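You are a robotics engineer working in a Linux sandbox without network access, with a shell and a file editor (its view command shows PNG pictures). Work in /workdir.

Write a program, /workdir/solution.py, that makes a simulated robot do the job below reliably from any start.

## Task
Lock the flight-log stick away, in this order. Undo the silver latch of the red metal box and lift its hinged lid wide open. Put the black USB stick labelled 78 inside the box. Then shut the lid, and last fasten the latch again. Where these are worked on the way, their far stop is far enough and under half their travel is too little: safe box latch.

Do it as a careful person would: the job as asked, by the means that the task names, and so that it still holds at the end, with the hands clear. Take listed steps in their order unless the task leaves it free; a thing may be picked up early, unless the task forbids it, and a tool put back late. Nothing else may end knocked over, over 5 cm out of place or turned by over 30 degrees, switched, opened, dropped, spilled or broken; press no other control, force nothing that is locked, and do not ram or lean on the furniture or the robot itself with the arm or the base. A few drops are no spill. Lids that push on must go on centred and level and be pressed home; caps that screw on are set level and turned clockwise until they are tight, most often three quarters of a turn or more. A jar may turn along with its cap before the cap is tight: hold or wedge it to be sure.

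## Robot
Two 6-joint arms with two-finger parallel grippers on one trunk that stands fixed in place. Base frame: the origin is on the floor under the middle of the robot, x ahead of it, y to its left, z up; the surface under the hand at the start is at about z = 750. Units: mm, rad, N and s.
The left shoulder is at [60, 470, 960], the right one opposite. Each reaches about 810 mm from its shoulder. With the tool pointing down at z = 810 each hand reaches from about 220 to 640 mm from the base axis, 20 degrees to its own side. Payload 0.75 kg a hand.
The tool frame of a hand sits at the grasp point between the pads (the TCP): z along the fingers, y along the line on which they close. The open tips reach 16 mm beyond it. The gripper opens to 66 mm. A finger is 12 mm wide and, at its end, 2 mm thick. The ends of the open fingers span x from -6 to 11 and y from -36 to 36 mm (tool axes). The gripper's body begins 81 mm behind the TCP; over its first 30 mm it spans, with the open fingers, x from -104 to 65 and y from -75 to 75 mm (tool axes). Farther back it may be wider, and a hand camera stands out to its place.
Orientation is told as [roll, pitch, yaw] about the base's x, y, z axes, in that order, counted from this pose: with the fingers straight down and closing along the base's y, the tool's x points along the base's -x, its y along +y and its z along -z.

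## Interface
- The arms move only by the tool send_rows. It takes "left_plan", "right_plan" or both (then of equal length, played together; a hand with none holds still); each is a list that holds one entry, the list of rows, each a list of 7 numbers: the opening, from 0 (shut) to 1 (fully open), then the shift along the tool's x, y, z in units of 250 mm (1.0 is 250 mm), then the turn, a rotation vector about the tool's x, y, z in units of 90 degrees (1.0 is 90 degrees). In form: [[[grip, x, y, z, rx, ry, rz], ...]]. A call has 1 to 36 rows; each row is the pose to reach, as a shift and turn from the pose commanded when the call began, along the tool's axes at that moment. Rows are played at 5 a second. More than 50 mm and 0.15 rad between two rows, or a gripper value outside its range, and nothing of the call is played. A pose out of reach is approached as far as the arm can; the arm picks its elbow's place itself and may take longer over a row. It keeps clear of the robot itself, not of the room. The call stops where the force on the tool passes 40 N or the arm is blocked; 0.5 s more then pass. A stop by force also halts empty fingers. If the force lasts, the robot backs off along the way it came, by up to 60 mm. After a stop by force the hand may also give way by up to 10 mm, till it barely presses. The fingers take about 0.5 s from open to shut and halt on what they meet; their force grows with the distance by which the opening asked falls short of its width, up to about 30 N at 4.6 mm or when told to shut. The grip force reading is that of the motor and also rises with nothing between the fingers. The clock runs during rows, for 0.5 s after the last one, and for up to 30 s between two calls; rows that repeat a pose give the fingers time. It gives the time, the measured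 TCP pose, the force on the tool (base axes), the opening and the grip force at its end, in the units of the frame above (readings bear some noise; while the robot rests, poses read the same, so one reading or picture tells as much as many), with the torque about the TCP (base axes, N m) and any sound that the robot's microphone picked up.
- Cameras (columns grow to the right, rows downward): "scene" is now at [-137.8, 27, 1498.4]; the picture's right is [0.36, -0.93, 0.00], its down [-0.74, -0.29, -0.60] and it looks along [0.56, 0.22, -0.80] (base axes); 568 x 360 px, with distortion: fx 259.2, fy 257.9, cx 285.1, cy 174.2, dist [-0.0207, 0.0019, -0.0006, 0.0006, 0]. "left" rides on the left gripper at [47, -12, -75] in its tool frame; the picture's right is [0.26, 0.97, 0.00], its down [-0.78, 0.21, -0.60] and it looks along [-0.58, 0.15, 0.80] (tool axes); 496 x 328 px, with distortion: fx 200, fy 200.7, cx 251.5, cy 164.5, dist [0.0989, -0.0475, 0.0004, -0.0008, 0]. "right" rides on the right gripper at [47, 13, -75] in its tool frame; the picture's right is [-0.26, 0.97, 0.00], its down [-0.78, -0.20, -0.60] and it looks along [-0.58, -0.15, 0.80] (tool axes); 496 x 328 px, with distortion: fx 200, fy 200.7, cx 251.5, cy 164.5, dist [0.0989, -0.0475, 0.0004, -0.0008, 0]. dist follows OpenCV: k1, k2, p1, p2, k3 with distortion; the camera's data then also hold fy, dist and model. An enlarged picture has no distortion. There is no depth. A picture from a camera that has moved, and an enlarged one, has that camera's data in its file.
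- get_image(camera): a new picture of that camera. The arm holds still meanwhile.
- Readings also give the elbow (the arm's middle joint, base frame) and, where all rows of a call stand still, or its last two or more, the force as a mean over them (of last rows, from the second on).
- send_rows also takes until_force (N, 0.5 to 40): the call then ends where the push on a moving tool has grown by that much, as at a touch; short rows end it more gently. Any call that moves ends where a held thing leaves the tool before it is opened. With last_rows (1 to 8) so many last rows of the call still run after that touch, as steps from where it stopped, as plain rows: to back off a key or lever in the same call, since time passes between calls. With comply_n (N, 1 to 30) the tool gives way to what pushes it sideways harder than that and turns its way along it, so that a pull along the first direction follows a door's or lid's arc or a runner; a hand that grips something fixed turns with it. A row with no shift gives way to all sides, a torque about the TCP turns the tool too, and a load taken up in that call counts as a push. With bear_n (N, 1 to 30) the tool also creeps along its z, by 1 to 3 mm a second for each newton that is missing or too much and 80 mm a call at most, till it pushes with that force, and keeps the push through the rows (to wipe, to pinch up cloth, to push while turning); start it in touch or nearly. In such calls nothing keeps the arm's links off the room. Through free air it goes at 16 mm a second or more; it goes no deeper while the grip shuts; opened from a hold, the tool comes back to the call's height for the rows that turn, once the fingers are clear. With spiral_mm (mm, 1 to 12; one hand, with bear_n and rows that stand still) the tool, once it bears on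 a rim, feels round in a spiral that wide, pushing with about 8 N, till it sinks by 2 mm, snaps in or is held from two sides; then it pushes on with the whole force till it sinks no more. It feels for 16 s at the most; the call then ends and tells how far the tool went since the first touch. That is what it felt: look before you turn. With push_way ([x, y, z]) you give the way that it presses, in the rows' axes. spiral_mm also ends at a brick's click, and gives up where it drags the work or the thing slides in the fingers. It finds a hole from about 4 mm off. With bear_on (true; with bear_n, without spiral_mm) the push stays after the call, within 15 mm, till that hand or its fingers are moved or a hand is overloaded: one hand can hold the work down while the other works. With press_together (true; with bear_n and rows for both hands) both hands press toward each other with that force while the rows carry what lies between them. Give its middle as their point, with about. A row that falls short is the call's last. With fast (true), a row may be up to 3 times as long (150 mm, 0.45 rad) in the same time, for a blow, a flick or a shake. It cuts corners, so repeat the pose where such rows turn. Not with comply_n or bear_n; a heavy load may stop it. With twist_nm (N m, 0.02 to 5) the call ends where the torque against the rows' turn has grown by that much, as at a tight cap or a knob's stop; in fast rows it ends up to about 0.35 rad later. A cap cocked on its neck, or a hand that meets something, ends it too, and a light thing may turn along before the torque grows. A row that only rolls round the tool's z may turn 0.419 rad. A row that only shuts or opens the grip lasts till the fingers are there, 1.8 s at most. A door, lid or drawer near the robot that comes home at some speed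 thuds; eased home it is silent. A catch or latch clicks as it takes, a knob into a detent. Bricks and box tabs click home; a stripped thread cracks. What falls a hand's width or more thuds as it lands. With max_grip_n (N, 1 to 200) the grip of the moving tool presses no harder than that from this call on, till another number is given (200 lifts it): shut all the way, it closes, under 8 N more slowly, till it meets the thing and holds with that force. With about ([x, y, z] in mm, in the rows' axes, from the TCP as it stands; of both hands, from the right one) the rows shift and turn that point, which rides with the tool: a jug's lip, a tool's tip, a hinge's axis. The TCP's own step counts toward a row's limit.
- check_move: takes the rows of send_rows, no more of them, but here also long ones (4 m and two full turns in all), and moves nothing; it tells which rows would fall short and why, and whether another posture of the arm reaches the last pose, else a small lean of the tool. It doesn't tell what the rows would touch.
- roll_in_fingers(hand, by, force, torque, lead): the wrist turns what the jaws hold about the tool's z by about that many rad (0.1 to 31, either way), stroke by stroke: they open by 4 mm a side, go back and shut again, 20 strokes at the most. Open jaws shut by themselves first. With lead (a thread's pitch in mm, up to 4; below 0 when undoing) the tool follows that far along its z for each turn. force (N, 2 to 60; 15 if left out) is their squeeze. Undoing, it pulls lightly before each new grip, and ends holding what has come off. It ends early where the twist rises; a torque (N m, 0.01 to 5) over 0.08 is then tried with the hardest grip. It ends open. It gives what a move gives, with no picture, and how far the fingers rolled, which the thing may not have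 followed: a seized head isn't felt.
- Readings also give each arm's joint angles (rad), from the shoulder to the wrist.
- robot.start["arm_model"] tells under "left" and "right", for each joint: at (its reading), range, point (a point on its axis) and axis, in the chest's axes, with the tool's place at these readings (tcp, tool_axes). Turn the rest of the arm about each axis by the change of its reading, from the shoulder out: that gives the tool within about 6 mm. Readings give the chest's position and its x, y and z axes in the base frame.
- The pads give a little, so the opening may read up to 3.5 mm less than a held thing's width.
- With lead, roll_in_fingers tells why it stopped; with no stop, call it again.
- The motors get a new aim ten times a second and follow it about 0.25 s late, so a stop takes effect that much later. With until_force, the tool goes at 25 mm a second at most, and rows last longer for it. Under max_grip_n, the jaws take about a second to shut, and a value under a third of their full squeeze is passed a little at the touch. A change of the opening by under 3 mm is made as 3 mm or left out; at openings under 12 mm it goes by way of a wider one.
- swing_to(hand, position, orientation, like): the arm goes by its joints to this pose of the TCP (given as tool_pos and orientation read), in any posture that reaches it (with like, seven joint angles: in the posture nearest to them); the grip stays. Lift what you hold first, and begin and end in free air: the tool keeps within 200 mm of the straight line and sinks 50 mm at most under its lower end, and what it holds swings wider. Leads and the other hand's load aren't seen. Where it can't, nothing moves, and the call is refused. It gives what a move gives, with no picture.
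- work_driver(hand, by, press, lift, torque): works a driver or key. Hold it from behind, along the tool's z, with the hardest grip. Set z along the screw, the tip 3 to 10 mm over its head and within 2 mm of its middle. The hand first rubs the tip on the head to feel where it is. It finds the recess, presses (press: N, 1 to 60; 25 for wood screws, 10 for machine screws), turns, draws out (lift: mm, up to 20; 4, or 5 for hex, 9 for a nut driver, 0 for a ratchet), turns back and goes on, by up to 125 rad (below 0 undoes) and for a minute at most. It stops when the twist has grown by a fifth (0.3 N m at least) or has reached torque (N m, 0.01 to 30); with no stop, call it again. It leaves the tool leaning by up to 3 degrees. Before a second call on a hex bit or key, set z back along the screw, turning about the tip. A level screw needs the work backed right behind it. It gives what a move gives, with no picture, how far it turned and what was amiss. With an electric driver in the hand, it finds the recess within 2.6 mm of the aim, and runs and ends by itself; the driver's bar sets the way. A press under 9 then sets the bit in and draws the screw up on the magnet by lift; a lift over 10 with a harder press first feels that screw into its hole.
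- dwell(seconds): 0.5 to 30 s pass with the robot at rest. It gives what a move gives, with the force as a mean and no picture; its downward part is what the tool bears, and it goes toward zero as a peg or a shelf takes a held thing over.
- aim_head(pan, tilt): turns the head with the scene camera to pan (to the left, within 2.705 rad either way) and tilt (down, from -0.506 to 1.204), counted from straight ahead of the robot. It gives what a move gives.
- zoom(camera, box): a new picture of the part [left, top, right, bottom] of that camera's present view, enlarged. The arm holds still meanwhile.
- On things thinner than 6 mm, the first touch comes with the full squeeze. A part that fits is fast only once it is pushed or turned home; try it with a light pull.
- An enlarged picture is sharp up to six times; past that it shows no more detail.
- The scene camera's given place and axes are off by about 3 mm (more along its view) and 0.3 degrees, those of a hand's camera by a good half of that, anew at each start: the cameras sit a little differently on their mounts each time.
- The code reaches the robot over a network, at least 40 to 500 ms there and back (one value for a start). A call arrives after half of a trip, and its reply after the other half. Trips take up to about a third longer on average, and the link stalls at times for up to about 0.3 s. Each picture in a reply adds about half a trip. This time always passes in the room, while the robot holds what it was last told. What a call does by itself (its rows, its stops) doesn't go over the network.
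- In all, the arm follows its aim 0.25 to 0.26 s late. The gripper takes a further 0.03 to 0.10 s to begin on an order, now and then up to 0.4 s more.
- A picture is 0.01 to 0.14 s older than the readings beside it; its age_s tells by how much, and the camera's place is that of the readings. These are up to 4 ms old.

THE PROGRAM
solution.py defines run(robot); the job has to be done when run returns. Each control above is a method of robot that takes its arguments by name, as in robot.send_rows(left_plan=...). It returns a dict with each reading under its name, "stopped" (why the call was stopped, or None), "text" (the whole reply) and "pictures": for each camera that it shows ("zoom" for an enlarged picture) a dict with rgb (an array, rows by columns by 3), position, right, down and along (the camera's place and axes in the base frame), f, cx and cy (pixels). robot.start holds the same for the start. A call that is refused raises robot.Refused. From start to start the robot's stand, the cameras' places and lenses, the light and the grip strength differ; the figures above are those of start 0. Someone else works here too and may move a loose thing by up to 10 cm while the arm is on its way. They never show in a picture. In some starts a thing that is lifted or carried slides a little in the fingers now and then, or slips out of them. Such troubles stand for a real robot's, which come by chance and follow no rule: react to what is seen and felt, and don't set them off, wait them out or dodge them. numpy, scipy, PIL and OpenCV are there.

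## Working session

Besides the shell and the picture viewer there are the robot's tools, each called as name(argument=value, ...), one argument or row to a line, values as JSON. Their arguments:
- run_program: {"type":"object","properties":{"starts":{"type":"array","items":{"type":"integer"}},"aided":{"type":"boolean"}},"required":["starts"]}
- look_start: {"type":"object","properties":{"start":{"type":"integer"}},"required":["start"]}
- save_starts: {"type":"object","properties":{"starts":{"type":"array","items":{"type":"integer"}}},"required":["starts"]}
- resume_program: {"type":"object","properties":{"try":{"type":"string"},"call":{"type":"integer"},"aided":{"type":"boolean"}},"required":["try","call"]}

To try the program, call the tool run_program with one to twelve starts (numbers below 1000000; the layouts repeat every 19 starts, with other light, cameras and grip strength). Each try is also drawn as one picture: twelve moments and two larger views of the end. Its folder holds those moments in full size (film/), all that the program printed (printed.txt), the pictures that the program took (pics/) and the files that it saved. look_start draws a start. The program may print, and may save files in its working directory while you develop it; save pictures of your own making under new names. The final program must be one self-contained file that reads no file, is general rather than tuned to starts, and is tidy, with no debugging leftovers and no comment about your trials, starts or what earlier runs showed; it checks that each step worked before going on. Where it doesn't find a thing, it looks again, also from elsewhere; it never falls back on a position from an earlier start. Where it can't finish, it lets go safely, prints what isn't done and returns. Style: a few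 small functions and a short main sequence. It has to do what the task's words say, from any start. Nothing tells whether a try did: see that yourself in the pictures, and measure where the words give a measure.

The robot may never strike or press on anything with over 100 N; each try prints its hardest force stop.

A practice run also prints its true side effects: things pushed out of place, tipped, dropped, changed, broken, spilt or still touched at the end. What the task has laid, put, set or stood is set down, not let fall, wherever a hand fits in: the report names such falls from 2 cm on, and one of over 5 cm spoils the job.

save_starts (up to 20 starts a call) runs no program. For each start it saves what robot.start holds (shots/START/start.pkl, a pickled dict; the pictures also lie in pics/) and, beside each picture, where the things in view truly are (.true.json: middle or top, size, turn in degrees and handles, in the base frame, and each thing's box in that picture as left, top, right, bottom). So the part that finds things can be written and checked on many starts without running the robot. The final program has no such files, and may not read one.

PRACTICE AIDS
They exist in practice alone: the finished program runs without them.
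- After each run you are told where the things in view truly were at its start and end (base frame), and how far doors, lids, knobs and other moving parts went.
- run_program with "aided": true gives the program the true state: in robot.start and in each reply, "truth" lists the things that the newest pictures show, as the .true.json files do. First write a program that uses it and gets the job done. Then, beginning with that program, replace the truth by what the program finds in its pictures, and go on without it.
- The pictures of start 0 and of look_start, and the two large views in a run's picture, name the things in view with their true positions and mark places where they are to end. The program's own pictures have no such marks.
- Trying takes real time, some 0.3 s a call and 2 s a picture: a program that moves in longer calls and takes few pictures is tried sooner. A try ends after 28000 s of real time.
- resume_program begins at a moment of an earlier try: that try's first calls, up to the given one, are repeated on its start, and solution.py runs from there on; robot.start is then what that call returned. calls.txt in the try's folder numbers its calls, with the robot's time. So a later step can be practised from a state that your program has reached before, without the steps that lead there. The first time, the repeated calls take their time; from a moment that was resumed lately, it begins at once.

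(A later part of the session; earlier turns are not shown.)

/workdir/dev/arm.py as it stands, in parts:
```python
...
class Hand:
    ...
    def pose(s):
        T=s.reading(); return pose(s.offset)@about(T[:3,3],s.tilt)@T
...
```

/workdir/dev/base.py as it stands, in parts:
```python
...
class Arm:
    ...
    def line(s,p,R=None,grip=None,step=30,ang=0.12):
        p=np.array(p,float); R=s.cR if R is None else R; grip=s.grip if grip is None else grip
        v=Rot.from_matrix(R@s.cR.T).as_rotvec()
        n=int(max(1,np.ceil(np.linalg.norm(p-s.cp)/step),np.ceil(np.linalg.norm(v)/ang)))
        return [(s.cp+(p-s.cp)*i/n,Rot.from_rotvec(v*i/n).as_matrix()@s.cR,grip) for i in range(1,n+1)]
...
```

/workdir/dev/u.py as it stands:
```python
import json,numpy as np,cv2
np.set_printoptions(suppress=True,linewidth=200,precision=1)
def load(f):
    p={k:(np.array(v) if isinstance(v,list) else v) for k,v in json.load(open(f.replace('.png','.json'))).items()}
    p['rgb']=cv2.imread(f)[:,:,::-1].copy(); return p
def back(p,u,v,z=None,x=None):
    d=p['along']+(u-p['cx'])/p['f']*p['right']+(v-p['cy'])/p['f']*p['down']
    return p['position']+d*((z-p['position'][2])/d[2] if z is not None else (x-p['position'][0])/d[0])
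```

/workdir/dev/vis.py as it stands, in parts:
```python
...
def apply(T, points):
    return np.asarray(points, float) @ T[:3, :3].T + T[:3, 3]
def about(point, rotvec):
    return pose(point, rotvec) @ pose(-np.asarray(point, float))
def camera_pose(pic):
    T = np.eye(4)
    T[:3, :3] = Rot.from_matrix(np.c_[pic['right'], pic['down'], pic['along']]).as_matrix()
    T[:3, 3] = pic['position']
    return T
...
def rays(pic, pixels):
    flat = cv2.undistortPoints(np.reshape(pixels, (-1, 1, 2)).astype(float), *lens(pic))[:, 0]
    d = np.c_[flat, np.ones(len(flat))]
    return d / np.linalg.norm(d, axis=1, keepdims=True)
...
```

View /tmp/m.png

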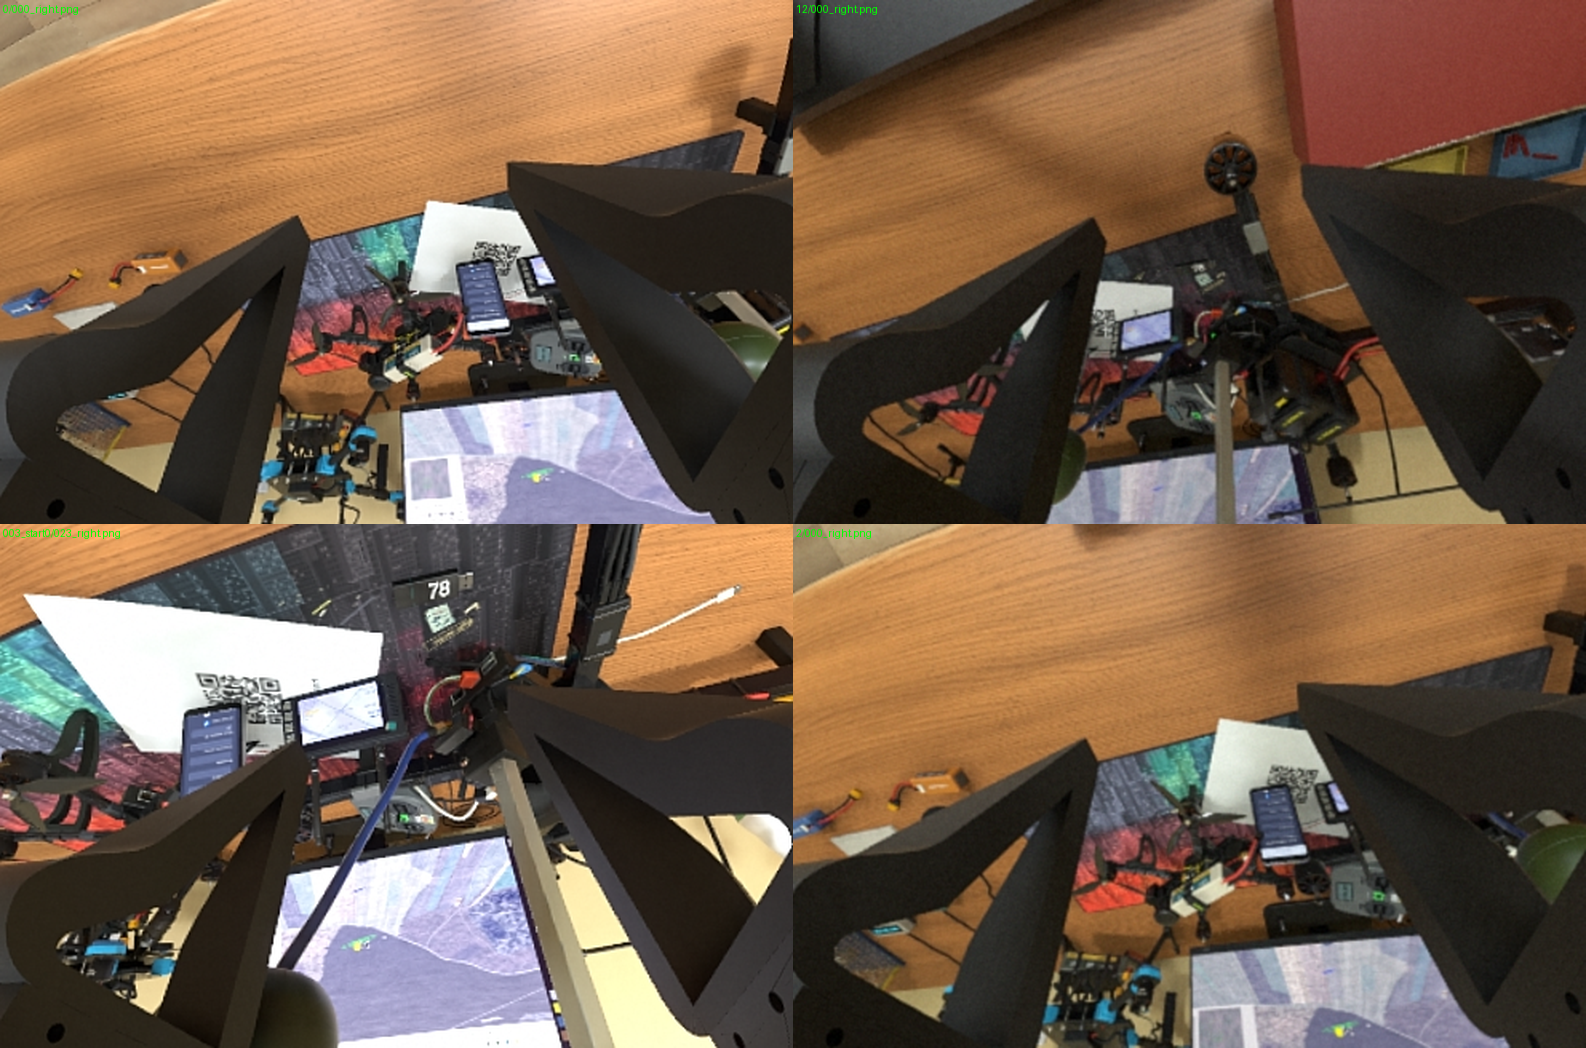

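```bash
cd /workdir
cat > dev/grid.py <<'E'
import sys,cv2,numpy as np
def grid(f,box,s):
    im=cv2.imread(f); l,t,r,b=box
    im=(255*(im/255.)**0.6).astype(np.uint8)
    im=cv2.resize(im[t:b,l:r],None,fx=s,fy=s,interpolation=cv2.INTER_CUBIC)
    for x in range((l//20+1)*20,r,20):
        X=int((x-l+.5)*s); cv2.line(im,(X,0),(X,8),(0,255,0)); cv2.putText(im,str(x),(X-12,20),0,.35,(0,255,0))
        for y in range((t//20+1)*20,b,20): cv2.circle(im,(X,int((y-t+.5)*s)),1,(0,255,0),-1)
    for y in range((t//20+1)*20,b,20): cv2.putText(im,str(y),(0,int((y-t+.5)*s)+4),0,.35,(0,255,0))
    return im
E
python3 - <<'E'
import sys; sys.path.insert(0,'dev')
from grid import *
a=grid('runs/002_start0/pics/006_zoom.png',(180,0,480,280),3)
b=grid('runs/003_start0/pics/023_right.png',(130,0,430,280),3)
cv2.imwrite('/tmp/m.png',np.hstack([a,b]))
E
```

```text
(no output)
```

View /tmp/m.png

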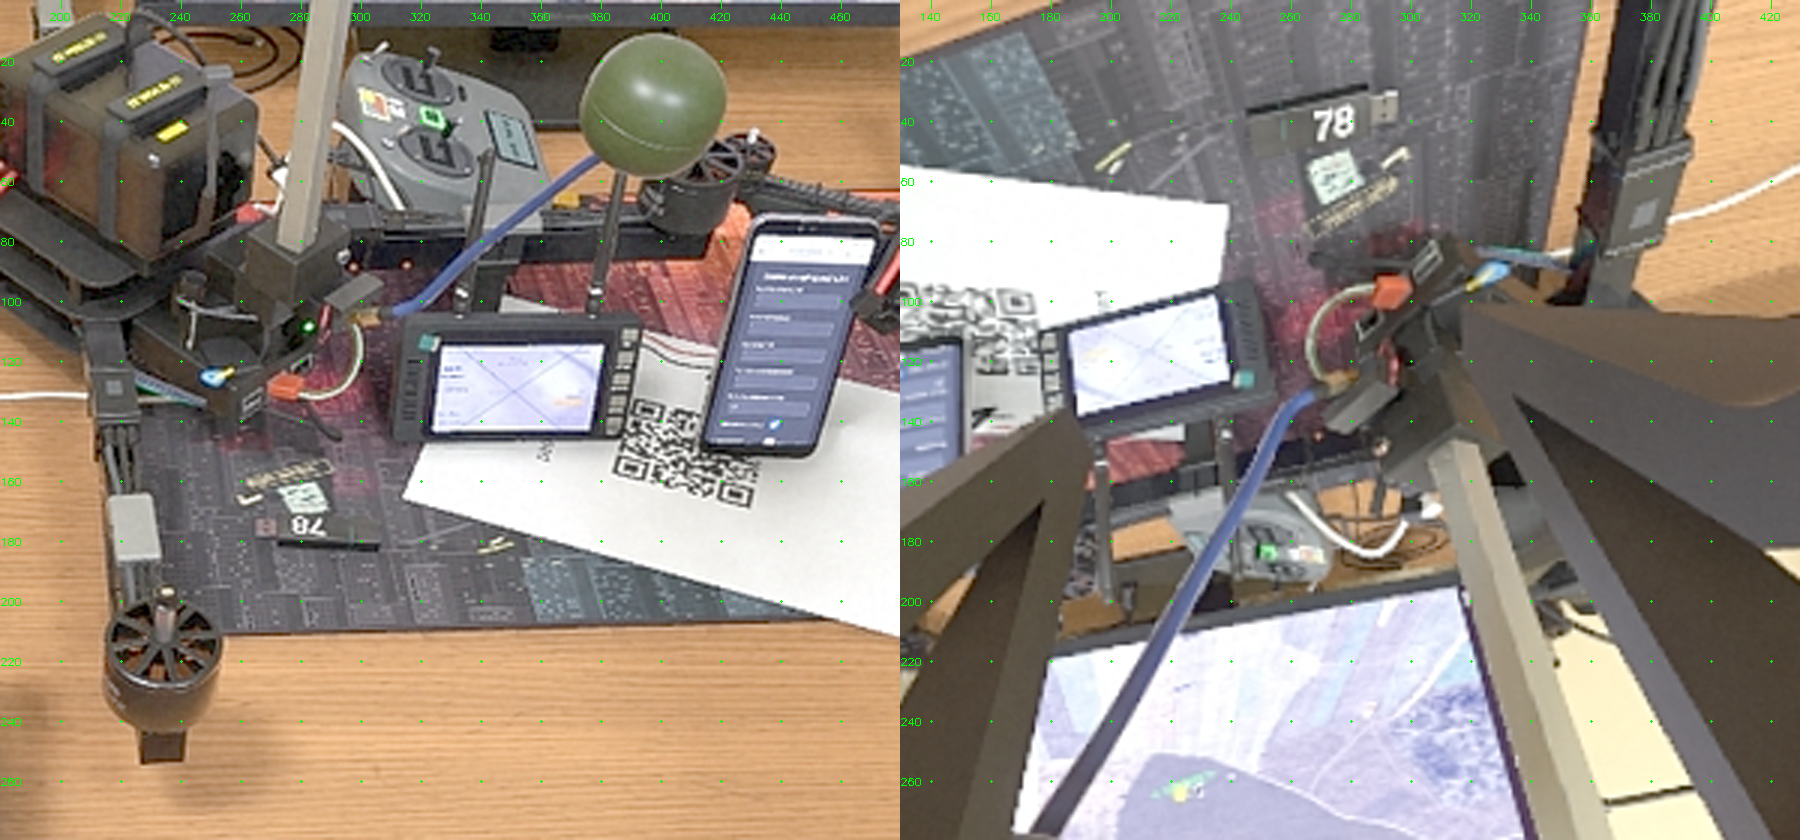

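```bash
cd /workdir; python3 - <<'E'
import sys; sys.path.insert(0,'dev')
from u import *; from vis import *
a=load('runs/002_start0/pics/006_zoom.png'); b=load('runs/003_start0/pics/023_right.png')
A=lambda u,v:(180+u/3-.5,v/3-.5); B=lambda u,v:(130+(u-900)/3-.5,v/3-.5)
P={'paper':((403,497),(1228,205)),'label':((308,526),(1334,123)),'capfar':((378,527),(1252,153)),'sq':((303,497),(1337,176)),'teal':((428,342),(1243,379)),'scrTL':((437,346),(1230,382)),'scrBR':((597,431),(1068,332)),'scrBL':((430,431),(1215,295)),
'orange':((287,385),(1391,290)),'stalkbase':((397,311),(1308,398)),'blue':((213,376),(1492,273)),'esc2':((114,387),(1644,214)),'anttip':((337,434),(1317,260)),'usb':((252,400),(1426,259)),'mastbase':((300,245),(1455,450)),'grey':((355,292),(1368,405)),'aer1':((463,293),(1225,435)),'aer1top':((488,152),(1247,600)),'phoneTL':((752,220),None)}
Ca=camera_pose(a); Cb=camera_pose(b)
known={'paper':(627,-210,753),'label':(594,-147,762.5)}
def tri(x,k):
    ca=pose(x[6:9])@Ca; cb=pose(x[:3])@about([500,-200,1000],x[3:6])@Cb
    O=np.array([ca[:3,3],cb[:3,3]]); D=np.array([ca[:3,:3]@rays(a,A(*P[k][0]))[0],cb[:3,:3]@rays(b,B(*P[k][1]))[0]])
    M=np.eye(3)-D[:,:,None]*D[:,None,:]; X=np.linalg.solve(M.sum(0),np.einsum('nij,nj->i',M,O))
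    return X,np.einsum('nij,nj->ni',M,X-O)[0]
ks=[k for k in P if P[k][1] and k!='aer1top']
def res(x):
    r=[tri(x,k)[1] for k in ks]+[tri(x,'paper')[0]-known['paper'],[tri(x,'sq')[0][2]-753,tri(x,'label')[0][2]-762.5,tri(x,'label')[0][0]-594]]
    return np.r_[np.concatenate(r),x[:3]/5,x[3:6]/.05,(x[6:9]-[-6.5,1.5,0])/2]
x=least_squares(res,np.zeros(9)).x; print(x[:3],np.degrees(x[3:6]),x[6:])
for k in ks+['aer1top']: X,e=tri(x,k); print(k,X,np.linalg.norm(e).round(1))
E
```

```text
[-7.7  9.   4.5] [ 0.7 -3.8  1.3] [-7.1  1.9 -1.2]
paper [ 626.4 -210.5  753.3] 0.4
label [ 595.1 -150.1  761. ] 0.1
capfar [ 602.7 -192.1  752.8] 0.4
sq [ 625.9 -150.8  754.3] 0.1
teal [ 698.6 -225.8  811.3] 0.1
scrTL [ 733.4 -241.1  780. ] 0.7
scrBR [ 687.6 -337.6  749.5] 0.6
scrBL [ 679.7 -233.6  756.9] 0.6
orange [ 646.2 -136.4  823.1] 0.2
stalkbase [ 627.9 -186.6  891.8] 0.6
blue [636.6 -92.5 838.2] 0.1
esc2 [617.6 -36.5 846.5] 0.2
anttip [ 649.1 -169.4  783.8] 0.7
usb [ 640.6 -117.   815.6] 1.1
mastbase [ 637.2 -131.9  927.5] 0.3
grey [ 627.  -162.4  904.2] 0.2
aer1 [ 690.5 -238.2  855. ] 0.9
aer1top [ 666.3 -229.2  964.4] 1.1
```

```bash
cd /workdir
cat > dev/clear.py <<'E'
import sys; sys.path.insert(0,'dev')
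from vis import *
from scipy.spatial import cKDTree
DOWN = pose(rotvec=(0, np.pi, 0))
def shift(x=0,y=0,z=0): return pose((x,y,z))
def turn(x=0,y=0,z=0): return pose(rotvec=np.radians((x,y,z)))
def blk(a,b,s=8):
    g=np.stack(np.meshgrid(*[np.linspace(p,q,max(2,int(abs(q-p)/s)+1)) for p,q in zip(a,b)],indexing='ij'),-1)
    m=np.ones(g.shape[:3],bool); m[1:-1,1:-1,1:-1]=False; return g[m]
def cap(a,b,r,s=6):
    a,b=np.array(a,float),np.array(b,float); n=int(np.linalg.norm(b-a)/s)+2
    k=np.arange(40); z=1-2*(k+.5)/40; S=np.c_[np.sqrt(1-z*z)*np.cos(k*2.4),np.sqrt(1-z*z)*np.sin(k*2.4),z]*r
    return (np.linspace(a,b,n)[:,None]+S).reshape(-1,3)
OB={'fc':blk((630,-150,800),(700,-70,930),5),'fc2':blk((620,-190,880),(660,-140,912),5),'loop':cap((646,-140,823),(635,-175,850),4),'ant':cap((640,-130,810),(649,-169,784),4),
'stalk':cap((628,-187,892),(538,-255,1077),4),'ball':cap((538,-255,1077),(538,-255,1078),29),'mast':cap((637,-132,927),(610,-150,1200),10),
'arm':cap((409,-53,830),(650,-35,835),22),'motor':np.r_[cap((409,-53,850),(409,-53,855),36),cap((409,-53,860),(409,-53,908),6)],'leg':cap((440,-53,755),(440,-53,820),14),
'recv':blk((668,-345,753),(715,-210,835),5),'aer':cap((690,-238,840),(715,-242,930),5),'phone':blk((650,-465,753),(710,-388,903),5),'prop':blk((526,-615,860),(676,-465,880),5)}
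TREES={k:cKDTree(v) for k,v in OB.items()}
def hand(w=40):
    P=[blk((-30,-75,-110),(30,75,-81)),blk((-104,-22,-135),(-30,22,-86)),blk((35,0,-98),(65,28,-66)),blk((-28,-28,-228),(28,28,-110))]
    for z in np.linspace(16,-81,14):
        t=min(1,(16-z)/55)
        for s in(-1,1): P.append(blk((-6-14*t,s*w/2,z),(6+14*t,s*(w/2+2+33*t),z+.1)))
    return np.vstack(P)
H=hand()
def arm(T,sh):
    w=apply(T,(0,0,-200)); d=w-sh; D=np.linalg.norm(d)
    if D>606: return D,np.array([w])
    u=d/D; up=np.array([0,0,1.])-u*u[2]; up/=np.linalg.norm(up); a=(306**2-300**2+D*D)/(2*D); e=sh+u*a+up*np.sqrt(306**2-a*a)
    return D,cap(w+(e-w)*.12,e,38,20)
def clear(T,sh=np.array([60,-470,960.])):
    D,F=arm(T,sh); P=np.vstack([apply(T,H),F])
    c={k:t.query(P,distance_upper_bound=60)[0].min() for k,t in TREES.items()}
    k=min(c,key=c.get); body=apply(T,H[H[:,2]<-40])[:,2].min()-753
    return round(min(60,c[k])),k,round(D),round(body)
if __name__=='__main__':
    S=shift(594,-155,758)@turn(z=-4)
    for off in (0,-15):
      for yaw in (0,-15):
        for bx in (0,10,20):
            print(off,yaw,bx,[ (ay,)+clear(S@shift(y=off)@turn(z=yaw)@turn(y=-bx)@turn(x=ay)@turn(z=90)@DOWN@shift(z=-13)) for ay in (20,30,40,45)])
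E
python3 dev/clear.py
```

```text
0 0 0 [(20, 1, 'fc2', 582, 51), (30, 2, 'loop', 567, 41), (40, 2, 'stalk', 555, 24), (45, 1, 'stalk', 551, 15)]
0 0 10 [(20, 1, 'fc2', 552, 41), (30, 2, 'fc2', 538, 34), (40, 16, 'recv', 530, 19), (45, 14, 'recv', 527, 10)]
0 0 20 [(20, 1, 'fc2', 523, 30), (30, 1, 'stalk', 511, 23), (40, 12, 'fc2', 505, 13), (45, 19, 'fc', 505, 5)]
0 -15 0 [(20, 1, 'stalk', 567, 51), (30, 1, 'fc2', 544, 41), (40, 2, 'fc2', 525, 24), (45, 4, 'stalk', 517, 15)]
0 -15 10 [(20, 1, 'stalk', 542, 41), (30, 6, 'fc2', 520, 34), (40, 22, 'ant', 504, 19), (45, 23, 'ant', 497, 10)]
0 -15 20 [(20, 1, 'fc2', 520, 30), (30, 3, 'fc2', 499, 23), (40, 17, 'fc2', 484, 13), (45, 25, 'fc', 479, 5)]
-15 0 0 [(20, 1, 'fc2', 575, 51), (30, 1, 'stalk', 560, 41), (40, 1, 'stalk', 550, 24), (45, 0, 'stalk', 546, 15)]
-15 0 10 [(20, 1, 'stalk', 544, 41), (30, 11, 'fc2', 531, 34), (40, 17, 'recv', 524, 19), (45, 15, 'recv', 522, 10)]
-15 0 20 [(20, 1, 'fc2', 515, 30), (30, 7, 'fc2', 504, 23), (40, 23, 'fc2', 499, 13), (45, 26, 'recv', 499, 5)]
-15 -15 0 [(20, 0, 'fc', 559, 51), (30, 0, 'fc2', 537, 41), (40, 1, 'stalk', 519, 24), (45, 1, 'stalk', 512, 15)]
-15 -15 10 [(20, 3, 'fc2', 535, 41), (30, 18, 'fc2', 513, 34), (40, 25, 'fc2', 497, 19), (45, 27, 'stalk', 491, 10)]
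-15 -15 20 [(20, 3, 'fc2', 512, 30), (30, 13, 'fc2', 491, 23), (40, 30, 'fc2', 477, 13), (45, 32, 'ant', 473, 5)]
```

```bash
cd /workdir && ls -la . dev runs && wc -l dev/*.py
```

```text
.:
total 48
drwxr-xr-x  7 agent agent 4096 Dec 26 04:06 .
drwxr-xr-x 22 root  root  4096 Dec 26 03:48 ..
drwxr-xr-x  2 agent agent 4096 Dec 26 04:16 dev
-rw-r--r--  1 agent agent  641 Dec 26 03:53 mont.py
drwxr-xr-x  2 agent agent 4096 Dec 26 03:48 pics
drwxr-xr-x 14 agent agent 4096 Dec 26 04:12 runs
drwxr-xr-x 21 agent agent 4096 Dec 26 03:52 shots
-rw-r--r--  1 agent agent 9612 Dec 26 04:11 solution.py
drwxr-xr-x  3 agent agent 4096 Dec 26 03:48 start0

dev:
total 72
drwxr-xr-x 2 agent agent 4096 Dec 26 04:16 .
drwxr-xr-x 7 agent agent 4096 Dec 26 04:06 ..
-rw-r--r-- 1 agent agent  781 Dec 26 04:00 a1.py
-rw-r--r-- 1 agent agent  622 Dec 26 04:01 a2.py
-rw-r--r-- 1 agent agent 1608 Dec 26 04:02 a3.py
-rw-r--r-- 1 agent agent 1157 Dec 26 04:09 a4.py
-rw-r--r-- 1 agent agent 3597 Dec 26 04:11 arm.py
-rw-r--r-- 1 agent agent 2356 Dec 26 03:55 base.py
-rw-r--r-- 1 agent agent 2582 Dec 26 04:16 clear.py
-rw-r--r-- 1 agent agent  999 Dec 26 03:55 e1.py
-rw-r--r-- 1 agent agent 1417 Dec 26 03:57 e2.py
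-rw-r--r-- 1 agent agent 1853 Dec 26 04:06 e3.py
-rw-r--r-- 1 agent agent 1508 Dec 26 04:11 e4.py
-rw-r--r-- 1 agent agent  559 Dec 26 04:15 grid.py
-rw-r--r-- 1 agent agent  529 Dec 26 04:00 kin.py
-rw-r--r-- 1 agent agent  411 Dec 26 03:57 log.py
-rw-r--r-- 1 agent agent  481 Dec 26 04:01 u.py
-rw-r--r-- 1 agent agent 4096 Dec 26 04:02 vis.py

runs:
total 56
drwxr-xr-x 14 agent agent 4096 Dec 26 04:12 .
drwxr-xr-x  7 agent agent 4096 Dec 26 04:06 ..
drwxr-xr-x  4 agent agent 4096 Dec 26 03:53 002_start0
drwxr-xr-x  4 agent agent 4096 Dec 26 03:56 003_start0
drwxr-xr-x  4 agent agent 4096 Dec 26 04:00 004_start0
drwxr-xr-x  4 agent agent 4096 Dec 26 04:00 004_start1
drwxr-xr-x  4 agent agent 4096 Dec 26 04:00 004_start2
drwxr-xr-x  4 agent agent 4096 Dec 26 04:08 005_start0
drwxr-xr-x  4 agent agent 4096 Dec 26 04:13 006_start0
drwxr-xr-x  4 agent agent 4096 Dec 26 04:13 006_start1
drwxr-xr-x  4 agent agent 4096 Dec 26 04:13 006_start2
drwxr-xr-x  4 agent agent 4096 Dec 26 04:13 006_start3
drwxr-xr-x  4 agent agent 4096 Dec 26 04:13 006_start4
drwxr-xr-x  4 agent agent 4096 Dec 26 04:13 006_start5
   11 dev/a1.py
   10 dev/a2.py
   27 dev/a3.py
   17 dev/a4.py
   62 dev/arm.py
   39 dev/base.py
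   41 dev/clear.py
   25 dev/e1.py
   33 dev/e2.py
   36 dev/e3.py
   27 dev/e4.py
   10 dev/grid.py
   13 dev/kin.py
   11 dev/log.py
    8 dev/u.py
   84 dev/vis.py
  454 total
```

```bash
cd /workdir && cat dev/vis.py dev/log.py dev/arm.py
```

```text
import itertools
import cv2
import numpy as np
from scipy.ndimage import map_coordinates
from scipy.optimize import least_squares
from scipy.spatial.transform import Rotation as Rot

# box frame: origin in the middle of the body's rim, x to the back, z up
BODY = np.array([[-85, -140, -100], [85, 140, 0.]])
LID = np.array([[-87, -142, 0.], [87, 142, 3]])
HINGE = np.array([88., 0, 0])
PIVOT = np.array([-98., -90, 5])
BAR = np.array([-79., 0, 33])

def pose(position=(0, 0, 0), rotvec=(0, 0, 0)):
    T = np.eye(4)
    T[:3, :3], T[:3, 3] = Rot.from_rotvec(rotvec).as_matrix(), position
    return T
def apply(T, points):
    return np.asarray(points, float) @ T[:3, :3].T + T[:3, 3]
def about(point, rotvec):
    return pose(point, rotvec) @ pose(-np.asarray(point, float))
def camera_pose(pic):
    T = np.eye(4)
    T[:3, :3] = Rot.from_matrix(np.c_[pic['right'], pic['down'], pic['along']]).as_matrix()
    T[:3, 3] = pic['position']
    return T
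def lens(pic):
    K = np.array([[pic['f'], 0, pic['cx']], [0, pic.get('fy', pic['f']), pic['cy']], [0, 0, 1.]])
    return K, np.array(pic.get('dist', np.zeros(5)), float)
def rays(pic, pixels):
    flat = cv2.undistortPoints(np.reshape(pixels, (-1, 1, 2)).astype(float), *lens(pic))[:, 0]
    d = np.c_[flat, np.ones(len(flat))]
    return d / np.linalg.norm(d, axis=1, keepdims=True)
def project(pic, points):
    return cv2.projectPoints(np.reshape(points, (-1, 3)).astype(float), np.zeros(3), np.zeros(3), *lens(pic))[0][:, 0]
def redness(rgb):
    r, g, b = np.log(cv2.GaussianBlur(rgb.astype(np.float32), (0, 0), 1) + 4).transpose(2, 0, 1)
    return r - g - 0.7 * (g - b)
def red_outline(pic):
    rgb = pic['rgb']
    mask = cv2.morphologyEx((redness(rgb) > 0.27).astype(np.uint8), cv2.MORPH_OPEN, np.ones((3, 3), np.uint8))
    contours = cv2.findContours(mask, cv2.RETR_EXTERNAL, cv2.CHAIN_APPROX_NONE)[0]
    largest = max(map(cv2.contourArea, contours), default=0)
    P=[];N=[]
    for c in contours:
        if cv2.contourArea(c) < 0.15*largest: continue
        c = c[:, 0].astype(float)
        t = np.roll(c, -3, 0) - np.roll(c, 3, 0)
        P.append(c); N.append(np.c_[-t[:, 1], t[:, 0]] / (np.linalg.norm(t, axis=1, keepdims=True) + 1e-9))
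    P=np.vstack(P)[::2]; N=np.vstack(N)[::2]
    steps = np.linspace(-3.5, 3.5, 15)
    at = P[:, None] + steps[:, None] * N[:, None]
    col = np.stack([map_coordinates(rgb[..., k].astype(float), [at[..., 1], at[..., 0]], order=1, cval=np.nan) for k in range(3)], -1)
    inner, outer = col[:, :2].mean(1), col[:, -2:].mean(1)
    d = inner - outer
    share = np.einsum('psk,pk->ps', col - outer[:, None], d) / ((d * d).sum(1, keepdims=True) + 1e-9)
    P = P + N * (share.clip(-.2, 1.2).mean(1, keepdims=True) - 0.5) * 7.5
    keep = (outer[:, 0] > 0.5 * inner[:, 0])
    return P[keep]
CORNERS = np.array(list(itertools.product((0, 1), repeat=3)))
EDGES = np.array([(i, j) for i, j in itertools.combinations(range(8), 2) if abs(CORNERS[i] - CORNERS[j]).sum() == 1])
def outside(directions, T, block):
    c = apply(T, block[CORNERS, [0, 1, 2]])
    n = np.cross(c[EDGES[:, 0]], c[EDGES[:, 1]])
    n = np.vstack([n, -n]) / np.tile(np.linalg.norm(n, axis=1), 2)[:, None]
    n = n[(n @ c.T).max(1) < 1e-6]
    return (directions @ n.T).max(1) if len(n) else np.full(len(directions), -1.)
def fit_box(pic, seen, lid=0., slack=(10, 0.1), body=BODY, lidb=LID, pivot=None):
    """seen: guess of box pose in camera frame"""
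    d = rays(pic, red_outline(pic))
    pivot = np.linalg.inv(seen)[:3,3] if pivot is None else pivot
    def place(x): return seen @ pose(x[:3]) @ about(pivot, x[3:6])
    def miss(x):
        T = place(x)
        return pic['f'] * np.minimum(outside(d, T, body), outside(d, T @ about(HINGE, (0, lid, 0)), lidb))
    x = np.zeros(6); sig=np.repeat(slack, 3)
    for scale in (20, 8, 3, 1):
        def res(x):
            m = miss(x); s=np.where(m>0,scale*2,scale)
            return np.r_[np.sign(m) * s/scale*np.sqrt(np.log1p((m / s) ** 2)), 2*x / sig]
        x = least_squares(res, x, x_scale=sig, max_nfev=15).x
    m = miss(x)
    return place(x), m, d
import pickle as _pk
class Logged:
    def __init__(s,robot):
        s._r=robot; s.start=robot.start; s.Refused=robot.Refused; s.log=[('start',{},robot.start)]
    def __getattr__(s,n):
        f=getattr(s._r,n)
        def g(**kw):
            r=f(**kw); s.log.append((n,kw,r)); return r
        return g
    def note(s,*a): s.log.append(('note',a,None))
    def save(s): _pk.dump(s.log,open('log.pkl','wb'))
LAG=np.array([.003,.014,0,.008,0,.004,0])
DOWN = pose(rotvec=(0, np.pi, 0))
def shift(x=0,y=0,z=0): return pose((x,y,z))
def turn(x=0,y=0,z=0): return pose(rotvec=np.radians((x,y,z)))
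inv=np.linalg.inv
def rotvec(T): return Rot.from_matrix(T[:3,:3]).as_rotvec()
class Hand:
    def __init__(s,robot,side):
        s.robot,s.side,s.reply=robot,side,robot.start
        s.grip=1.0; s.way=np.zeros(7); s.offset=np.zeros(3); s.tilt=np.zeros(3)
    def read(s,name): return np.array(s.reply[f'{s.side}_{name}'])
    def reading(s):
        return pose(s.read('tool_pos'),Rot.from_euler('xyz',s.read('orientation')).as_rotvec())@DOWN
    def pose(s):
        T=s.reading(); return pose(s.offset)@about(T[:3,3],s.tilt)@T
    def jacobian(s,q):
        m=s.robot.start['arm_model'][s.side]; T=np.eye(4); P=[];A=[]
        for point,axis,at,angle in zip(m['point'],m['axis'],m['at'],q):
            P.append(apply(T,point)); A.append(T[:3,:3]@axis)
            T=T@about(point,np.multiply(axis,angle-at))
        return np.c_[np.cross(A,apply(T,m['tcp'])-P),A].T
    def play(s,path,grip=None,**kw):
        s.grip=s.grip if grip is None else grip
        now=last=s.reading(); rows=[]; q=s.read('joint angles'); J=s.jacobian(q); lead0=J@(LAG*s.way)
        for T in path:
            T=pose(-s.offset)@about(T[:3,3],-s.tilt)@T
            dq=np.linalg.pinv(J)@np.r_[(T-last)[:3,3],rotvec(T@inv(last))]
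            q=q+dq; last=T; J=s.jacobian(q); s.way=np.clip(s.way+dq/0.003,-1,1)
            lead=J@(LAG*s.way)-lead0
            d=inv(now)@pose(lead[:3])@about(T[:3,3],lead[3:])@T
            rows.append([float(s.grip),*map(float,d[:3,3]/250),*map(float,rotvec(d)/(np.pi/2))])
        s.reply=s.robot.send_rows(**{s.side+'_plan':[rows]},**kw)
        s.rep(path[-1]); return s.reply['stopped']
    def rep(s,T):
        P=s.pose(); r=s.reply
        extra=[l for l in r['text'].split('\n') if not l.startswith(('t:','left_','right_','chest','head','left joints','right joints'))]
        print(s.side[0],r['t'],P[:3,3].round(1),'err',(P[:3,3]-T[:3,3]).round(1),np.degrees(rotvec(P@inv(T))).round(1),'F',s.read('wrist_force').round(),'M',s.read('moment'),'w',s.read('gripper_width'),s.read('grasp_force'),r['stopped'] or '',*extra)
    def move(s,T,grip=None,step=25,tol=None,ang=0.1,**kw):
        for _ in range(6 if tol else 1):
            A=s.pose(); d=T[:3,3]-A[:3,3]; v=rotvec(T@inv(A))
            if _ and np.linalg.norm(d)<tol: break
            n=int(max(1,np.ceil(np.linalg.norm(d)/step),np.ceil(np.linalg.norm(v)/ang)))
            stop=s.play([pose(d*k/n)@about(A[:3,3],v*k/n)@A for k in range(1,n+1)],grip,**kw)
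            if stop: return stop
    def fingers(s,grip,**kw): return s.play([s.pose()]*3,grip,**kw)
    def look(s,box,lid=0):
        pic=s.robot.get_image(camera=s.side)['pictures'][s.side]
        mount=inv(s.reading())@camera_pose(pic); P=s.pose()
        T,m,d=fit_box(pic,inv(P@mount)@box,lid=lid,pivot=apply(inv(box),P[:3,3]))
        true=box@inv(T)@inv(mount); R=s.reading()
        print('look',(true-R)[:3,3].round(1),np.degrees(rotvec(true@inv(R))).round(1),(abs(m)<1).sum(),len(m))
        return (true-R)[:3,3],rotvec(true@inv(R))
def truth(r): return {t['name']:t for t in r.get('truth',[])}
def zoomat(robot,p,cam,X,w):
    u,v=project(p,apply(inv(camera_pose(p)),X))[0]; H,W=p['rgb'].shape[:2]; h=w*H/W
    u=np.clip(u,w,W-w); v=np.clip(v,h,H-h)
    return robot.zoom(camera=cam,box=[int(u-w),int(v-h),int(u+w),int(v+h)])
np.set_printoptions(suppress=True,linewidth=200)
def run(robot):
    robot=Logged(robot)
    try: main(robot)
    finally: robot.save()
```

```bash
cd /workdir && cat dev/e3.py dev/e4.py dev/clear.py dev/kin.py dev/u.py
```

```text
def main(robot):
    box=pose(np.array(truth(robot.start)['safe box latch']['pivot'])-PIVOT)
    L=Hand(robot,'left')
    robot.aim_head(pan=0.1,tilt=0.9)
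    p=robot.get_image(camera='scene')['pictures']['scene']
    def state():
        T=truth(robot.get_image(camera='scene')); print('   STATE',[(n,T[n].get('now',T[n]['centre'])) for n in ('safe box latch','safe box lid','battery safe box') if n in T])
    at=box@pose(PIVOT)
    L.move(at@shift(z=150)@DOWN); L.offset,L.tilt=L.look(box)
    L.move(at@shift(z=70)@DOWN,tol=3); L.offset,L.tilt=L.look(box)
    robot.zoom(camera='left',box=[150,60,370,205])
    L.move(at@shift(z=45)@DOWN,grip=0.4,tol=1.5)
    L.move(at@shift(z=25)@DOWN,step=10,tol=1.5)
    robot.get_image(camera='left'); zoomat(robot,p,'scene',at[:3,3],47)
    L.fingers(0,max_grip_n=20)
    zoomat(robot,p,'scene',at[:3,3],47)
    for a in (-30,-60,-85,-92,-98):
        P=L.pose(); cur=np.degrees(rotvec(P@inv(DOWN))[2])
        L.move(about(P[:3,3],(0,0,np.radians(a-cur)))@P); state()
    P=L.pose(); L.move(about(P[:3,3],(0,0,np.radians(5)))@P)
    L.fingers(0.25)
    L.move(shift(z=70)@L.pose(),tol=5); state()
    zoomat(robot,p,'scene',at[:3,3],47)
    hold=turn(y=5)@turn(x=-25)@turn(z=-90)@DOWN
    bar=BAR+[0,15,0]
    L.move(box@pose(bar)@shift(z=45)@hold,grip=0.45,tol=2)
    L.move(box@pose(bar)@hold,step=12,tol=1.5)
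    robot.get_image(camera='left'); zoomat(robot,p,'scene',apply(box,bar),47)
    L.fingers(0,max_grip_n=20)
    f=lambda a: box@pose(apply(about(HINGE,(0,np.radians(a),0)),bar))@hold
    for a in range(0,100,20):
        A=L.pose(); d=A@inv(f(a)); d=pose(A[:3,3]-f(a)[:3,3])
        R=A.copy(); R[:3,3]=0
        L.play([d@pose(f(a+k)[:3,3])@R for k in (5,10,15,20)]); state()
    robot.get_image(camera='left'); zoomat(robot,p,'scene',L.pose()[:3,3],47)
    zoomat(robot,p,'scene',box[:3,3],90)
def main(robot):
    T=truth(robot.start)
    box=pose(np.array(T['safe box latch']['pivot'])-PIVOT)
    L=Hand(robot,'left'); R=Hand(robot,'right')
    robot.aim_head(pan=0.0,tilt=0.9)
    R.move(shift(300,-400,1120)@DOWN)
    r=robot.get_image(camera='scene'); p=r['pictures']['scene']
    def state(cam='scene'):
        T=truth(robot.get_image(camera=cam)); print('   STATE',[(n,T[n]['centre'],T[n]['yaw']) for n in ('usb stick','battery safe box') if n in T]); return T
    st=np.array(truth(r)['usb stick']['centre'])
    zoomat(robot,p,'scene',st,63)
    at=box@pose(PIVOT)
    L.move(at@shift(z=150)@DOWN); L.offset,L.tilt=L.look(box)
    L.move(at@shift(z=70)@DOWN,tol=2); T=state('left')
    if np.linalg.norm(np.array(T['safe box latch']['pivot'])-at[:3,3])<5:
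        L.move(at@shift(z=45)@DOWN,tol=1.5); state('left')
    L.move(at@shift(z=150)@DOWN); L.move(shift(300,450,1120)@DOWN)
    R.move(box@shift(-110,-200,170)@turn(z=45)@DOWN); R.offset,R.tilt=R.look(box)
    hold=turn(x=30)@turn(z=90)@DOWN
    R.move(box@shift(-30,-380,170)@hold); R.look(box)
    R.move(pose(st)@hold@shift(z=-170),grip=0.7); T=state('right')
    for d in (110,70,45):
        if 'usb stick' not in T or np.linalg.norm(np.array(T['usb stick']['centre'])-st)>5: break
        R.move(pose(st)@hold@shift(z=-d),tol=2); T=state('right')
        if d==70: robot.zoom(camera='right',box=[130,30,350,175])
    robot.get_image(camera='scene')
    R.move(R.pose()@shift(z=-120)); R.move(shift(300,-400,1120)@DOWN); state()
import sys; sys.path.insert(0,'dev')
from vis import *
from scipy.spatial import cKDTree
DOWN = pose(rotvec=(0, np.pi, 0))
def shift(x=0,y=0,z=0): return pose((x,y,z))
def turn(x=0,y=0,z=0): return pose(rotvec=np.radians((x,y,z)))
def blk(a,b,s=8):
    g=np.stack(np.meshgrid(*[np.linspace(p,q,max(2,int(abs(q-p)/s)+1)) for p,q in zip(a,b)],indexing='ij'),-1)
    m=np.ones(g.shape[:3],bool); m[1:-1,1:-1,1:-1]=False; return g[m]
def cap(a,b,r,s=6):
    a,b=np.array(a,float),np.array(b,float); n=int(np.linalg.norm(b-a)/s)+2
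    k=np.arange(40); z=1-2*(k+.5)/40; S=np.c_[np.sqrt(1-z*z)*np.cos(k*2.4),np.sqrt(1-z*z)*np.sin(k*2.4),z]*r
    return (np.linspace(a,b,n)[:,None]+S).reshape(-1,3)
OB={'fc':blk((630,-150,800),(700,-70,930),5),'fc2':blk((620,-190,880),(660,-140,912),5),'loop':cap((646,-140,823),(635,-175,850),4),'ant':cap((640,-130,810),(649,-169,784),4),
'stalk':cap((628,-187,892),(538,-255,1077),4),'ball':cap((538,-255,1077),(538,-255,1078),29),'mast':cap((637,-132,927),(610,-150,1200),10),
'arm':cap((409,-53,830),(650,-35,835),22),'motor':np.r_[cap((409,-53,850),(409,-53,855),36),cap((409,-53,860),(409,-53,908),6)],'leg':cap((440,-53,755),(440,-53,820),14),
'recv':blk((668,-345,753),(715,-210,835),5),'aer':cap((690,-238,840),(715,-242,930),5),'phone':blk((650,-465,753),(710,-388,903),5),'prop':blk((526,-615,860),(676,-465,880),5)}
TREES={k:cKDTree(v) for k,v in OB.items()}
def hand(w=40):
    P=[blk((-30,-75,-110),(30,75,-81)),blk((-104,-22,-135),(-30,22,-86)),blk((35,0,-98),(65,28,-66)),blk((-28,-28,-228),(28,28,-110))]
    for z in np.linspace(16,-81,14):
        t=min(1,(16-z)/55)
        for s in(-1,1): P.append(blk((-6-14*t,s*w/2,z),(6+14*t,s*(w/2+2+33*t),z+.1)))
    return np.vstack(P)
H=hand()
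def arm(T,sh):
    w=apply(T,(0,0,-200)); d=w-sh; D=np.linalg.norm(d)
    if D>606: return D,np.array([w])
    u=d/D; up=np.array([0,0,1.])-u*u[2]; up/=np.linalg.norm(up); a=(306**2-300**2+D*D)/(2*D); e=sh+u*a+up*np.sqrt(306**2-a*a)
    return D,cap(w+(e-w)*.12,e,38,20)
def clear(T,sh=np.array([60,-470,960.])):
    D,F=arm(T,sh); P=np.vstack([apply(T,H),F])
    c={k:t.query(P,distance_upper_bound=60)[0].min() for k,t in TREES.items()}
    k=min(c,key=c.get); body=apply(T,H[H[:,2]<-40])[:,2].min()-753
    return round(min(60,c[k])),k,round(D),round(body)
if __name__=='__main__':
    S=shift(594,-155,758)@turn(z=-4)
    for off in (0,-15):
      for yaw in (0,-15):
        for bx in (0,10,20):
            print(off,yaw,bx,[ (ay,)+clear(S@shift(y=off)@turn(z=yaw)@turn(y=-bx)@turn(x=ay)@turn(z=90)@DOWN@shift(z=-13)) for ay in (20,30,40,45)])
import numpy as np
from scipy.spatial.transform import Rotation as Rot
J6=[0,1,3,4,5,6]
def fk(m,q,chest=np.array([0,0,960.])):
    R=np.eye(3); t=np.zeros(3); ax=[];pt=[]
    for j in J6:
        a=np.array(m['axis'][j]); p=np.array(m['point'][j])
        ax.append(R@a); pt.append(R@p+t)
        S=Rot.from_rotvec(a*(q[j]-m['at'][j])).as_matrix()
        t=R@(p-S@p)+t; R=R@S
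    tcp=R@m['tcp']+t; Rt=R@np.array(m['tool_axes']).T
    Jm=np.array([np.r_[np.cross(a,tcp-p),a] for a,p in zip(ax,pt)]).T
    return tcp+chest,Rt,Jm
import json,numpy as np,cv2
np.set_printoptions(suppress=True,linewidth=200,precision=1)
def load(f):
    p={k:(np.array(v) if isinstance(v,list) else v) for k,v in json.load(open(f.replace('.png','.json'))).items()}
    p['rgb']=cv2.imread(f)[:,:,::-1].copy(); return p
def back(p,u,v,z=None,x=None):
    d=p['along']+(u-p['cx'])/p['f']*p['right']+(v-p['cy'])/p['f']*p['down']
    return p['position']+d*((z-p['position'][2])/d[2] if z is not None else (x-p['position'][0])/d[0])
```

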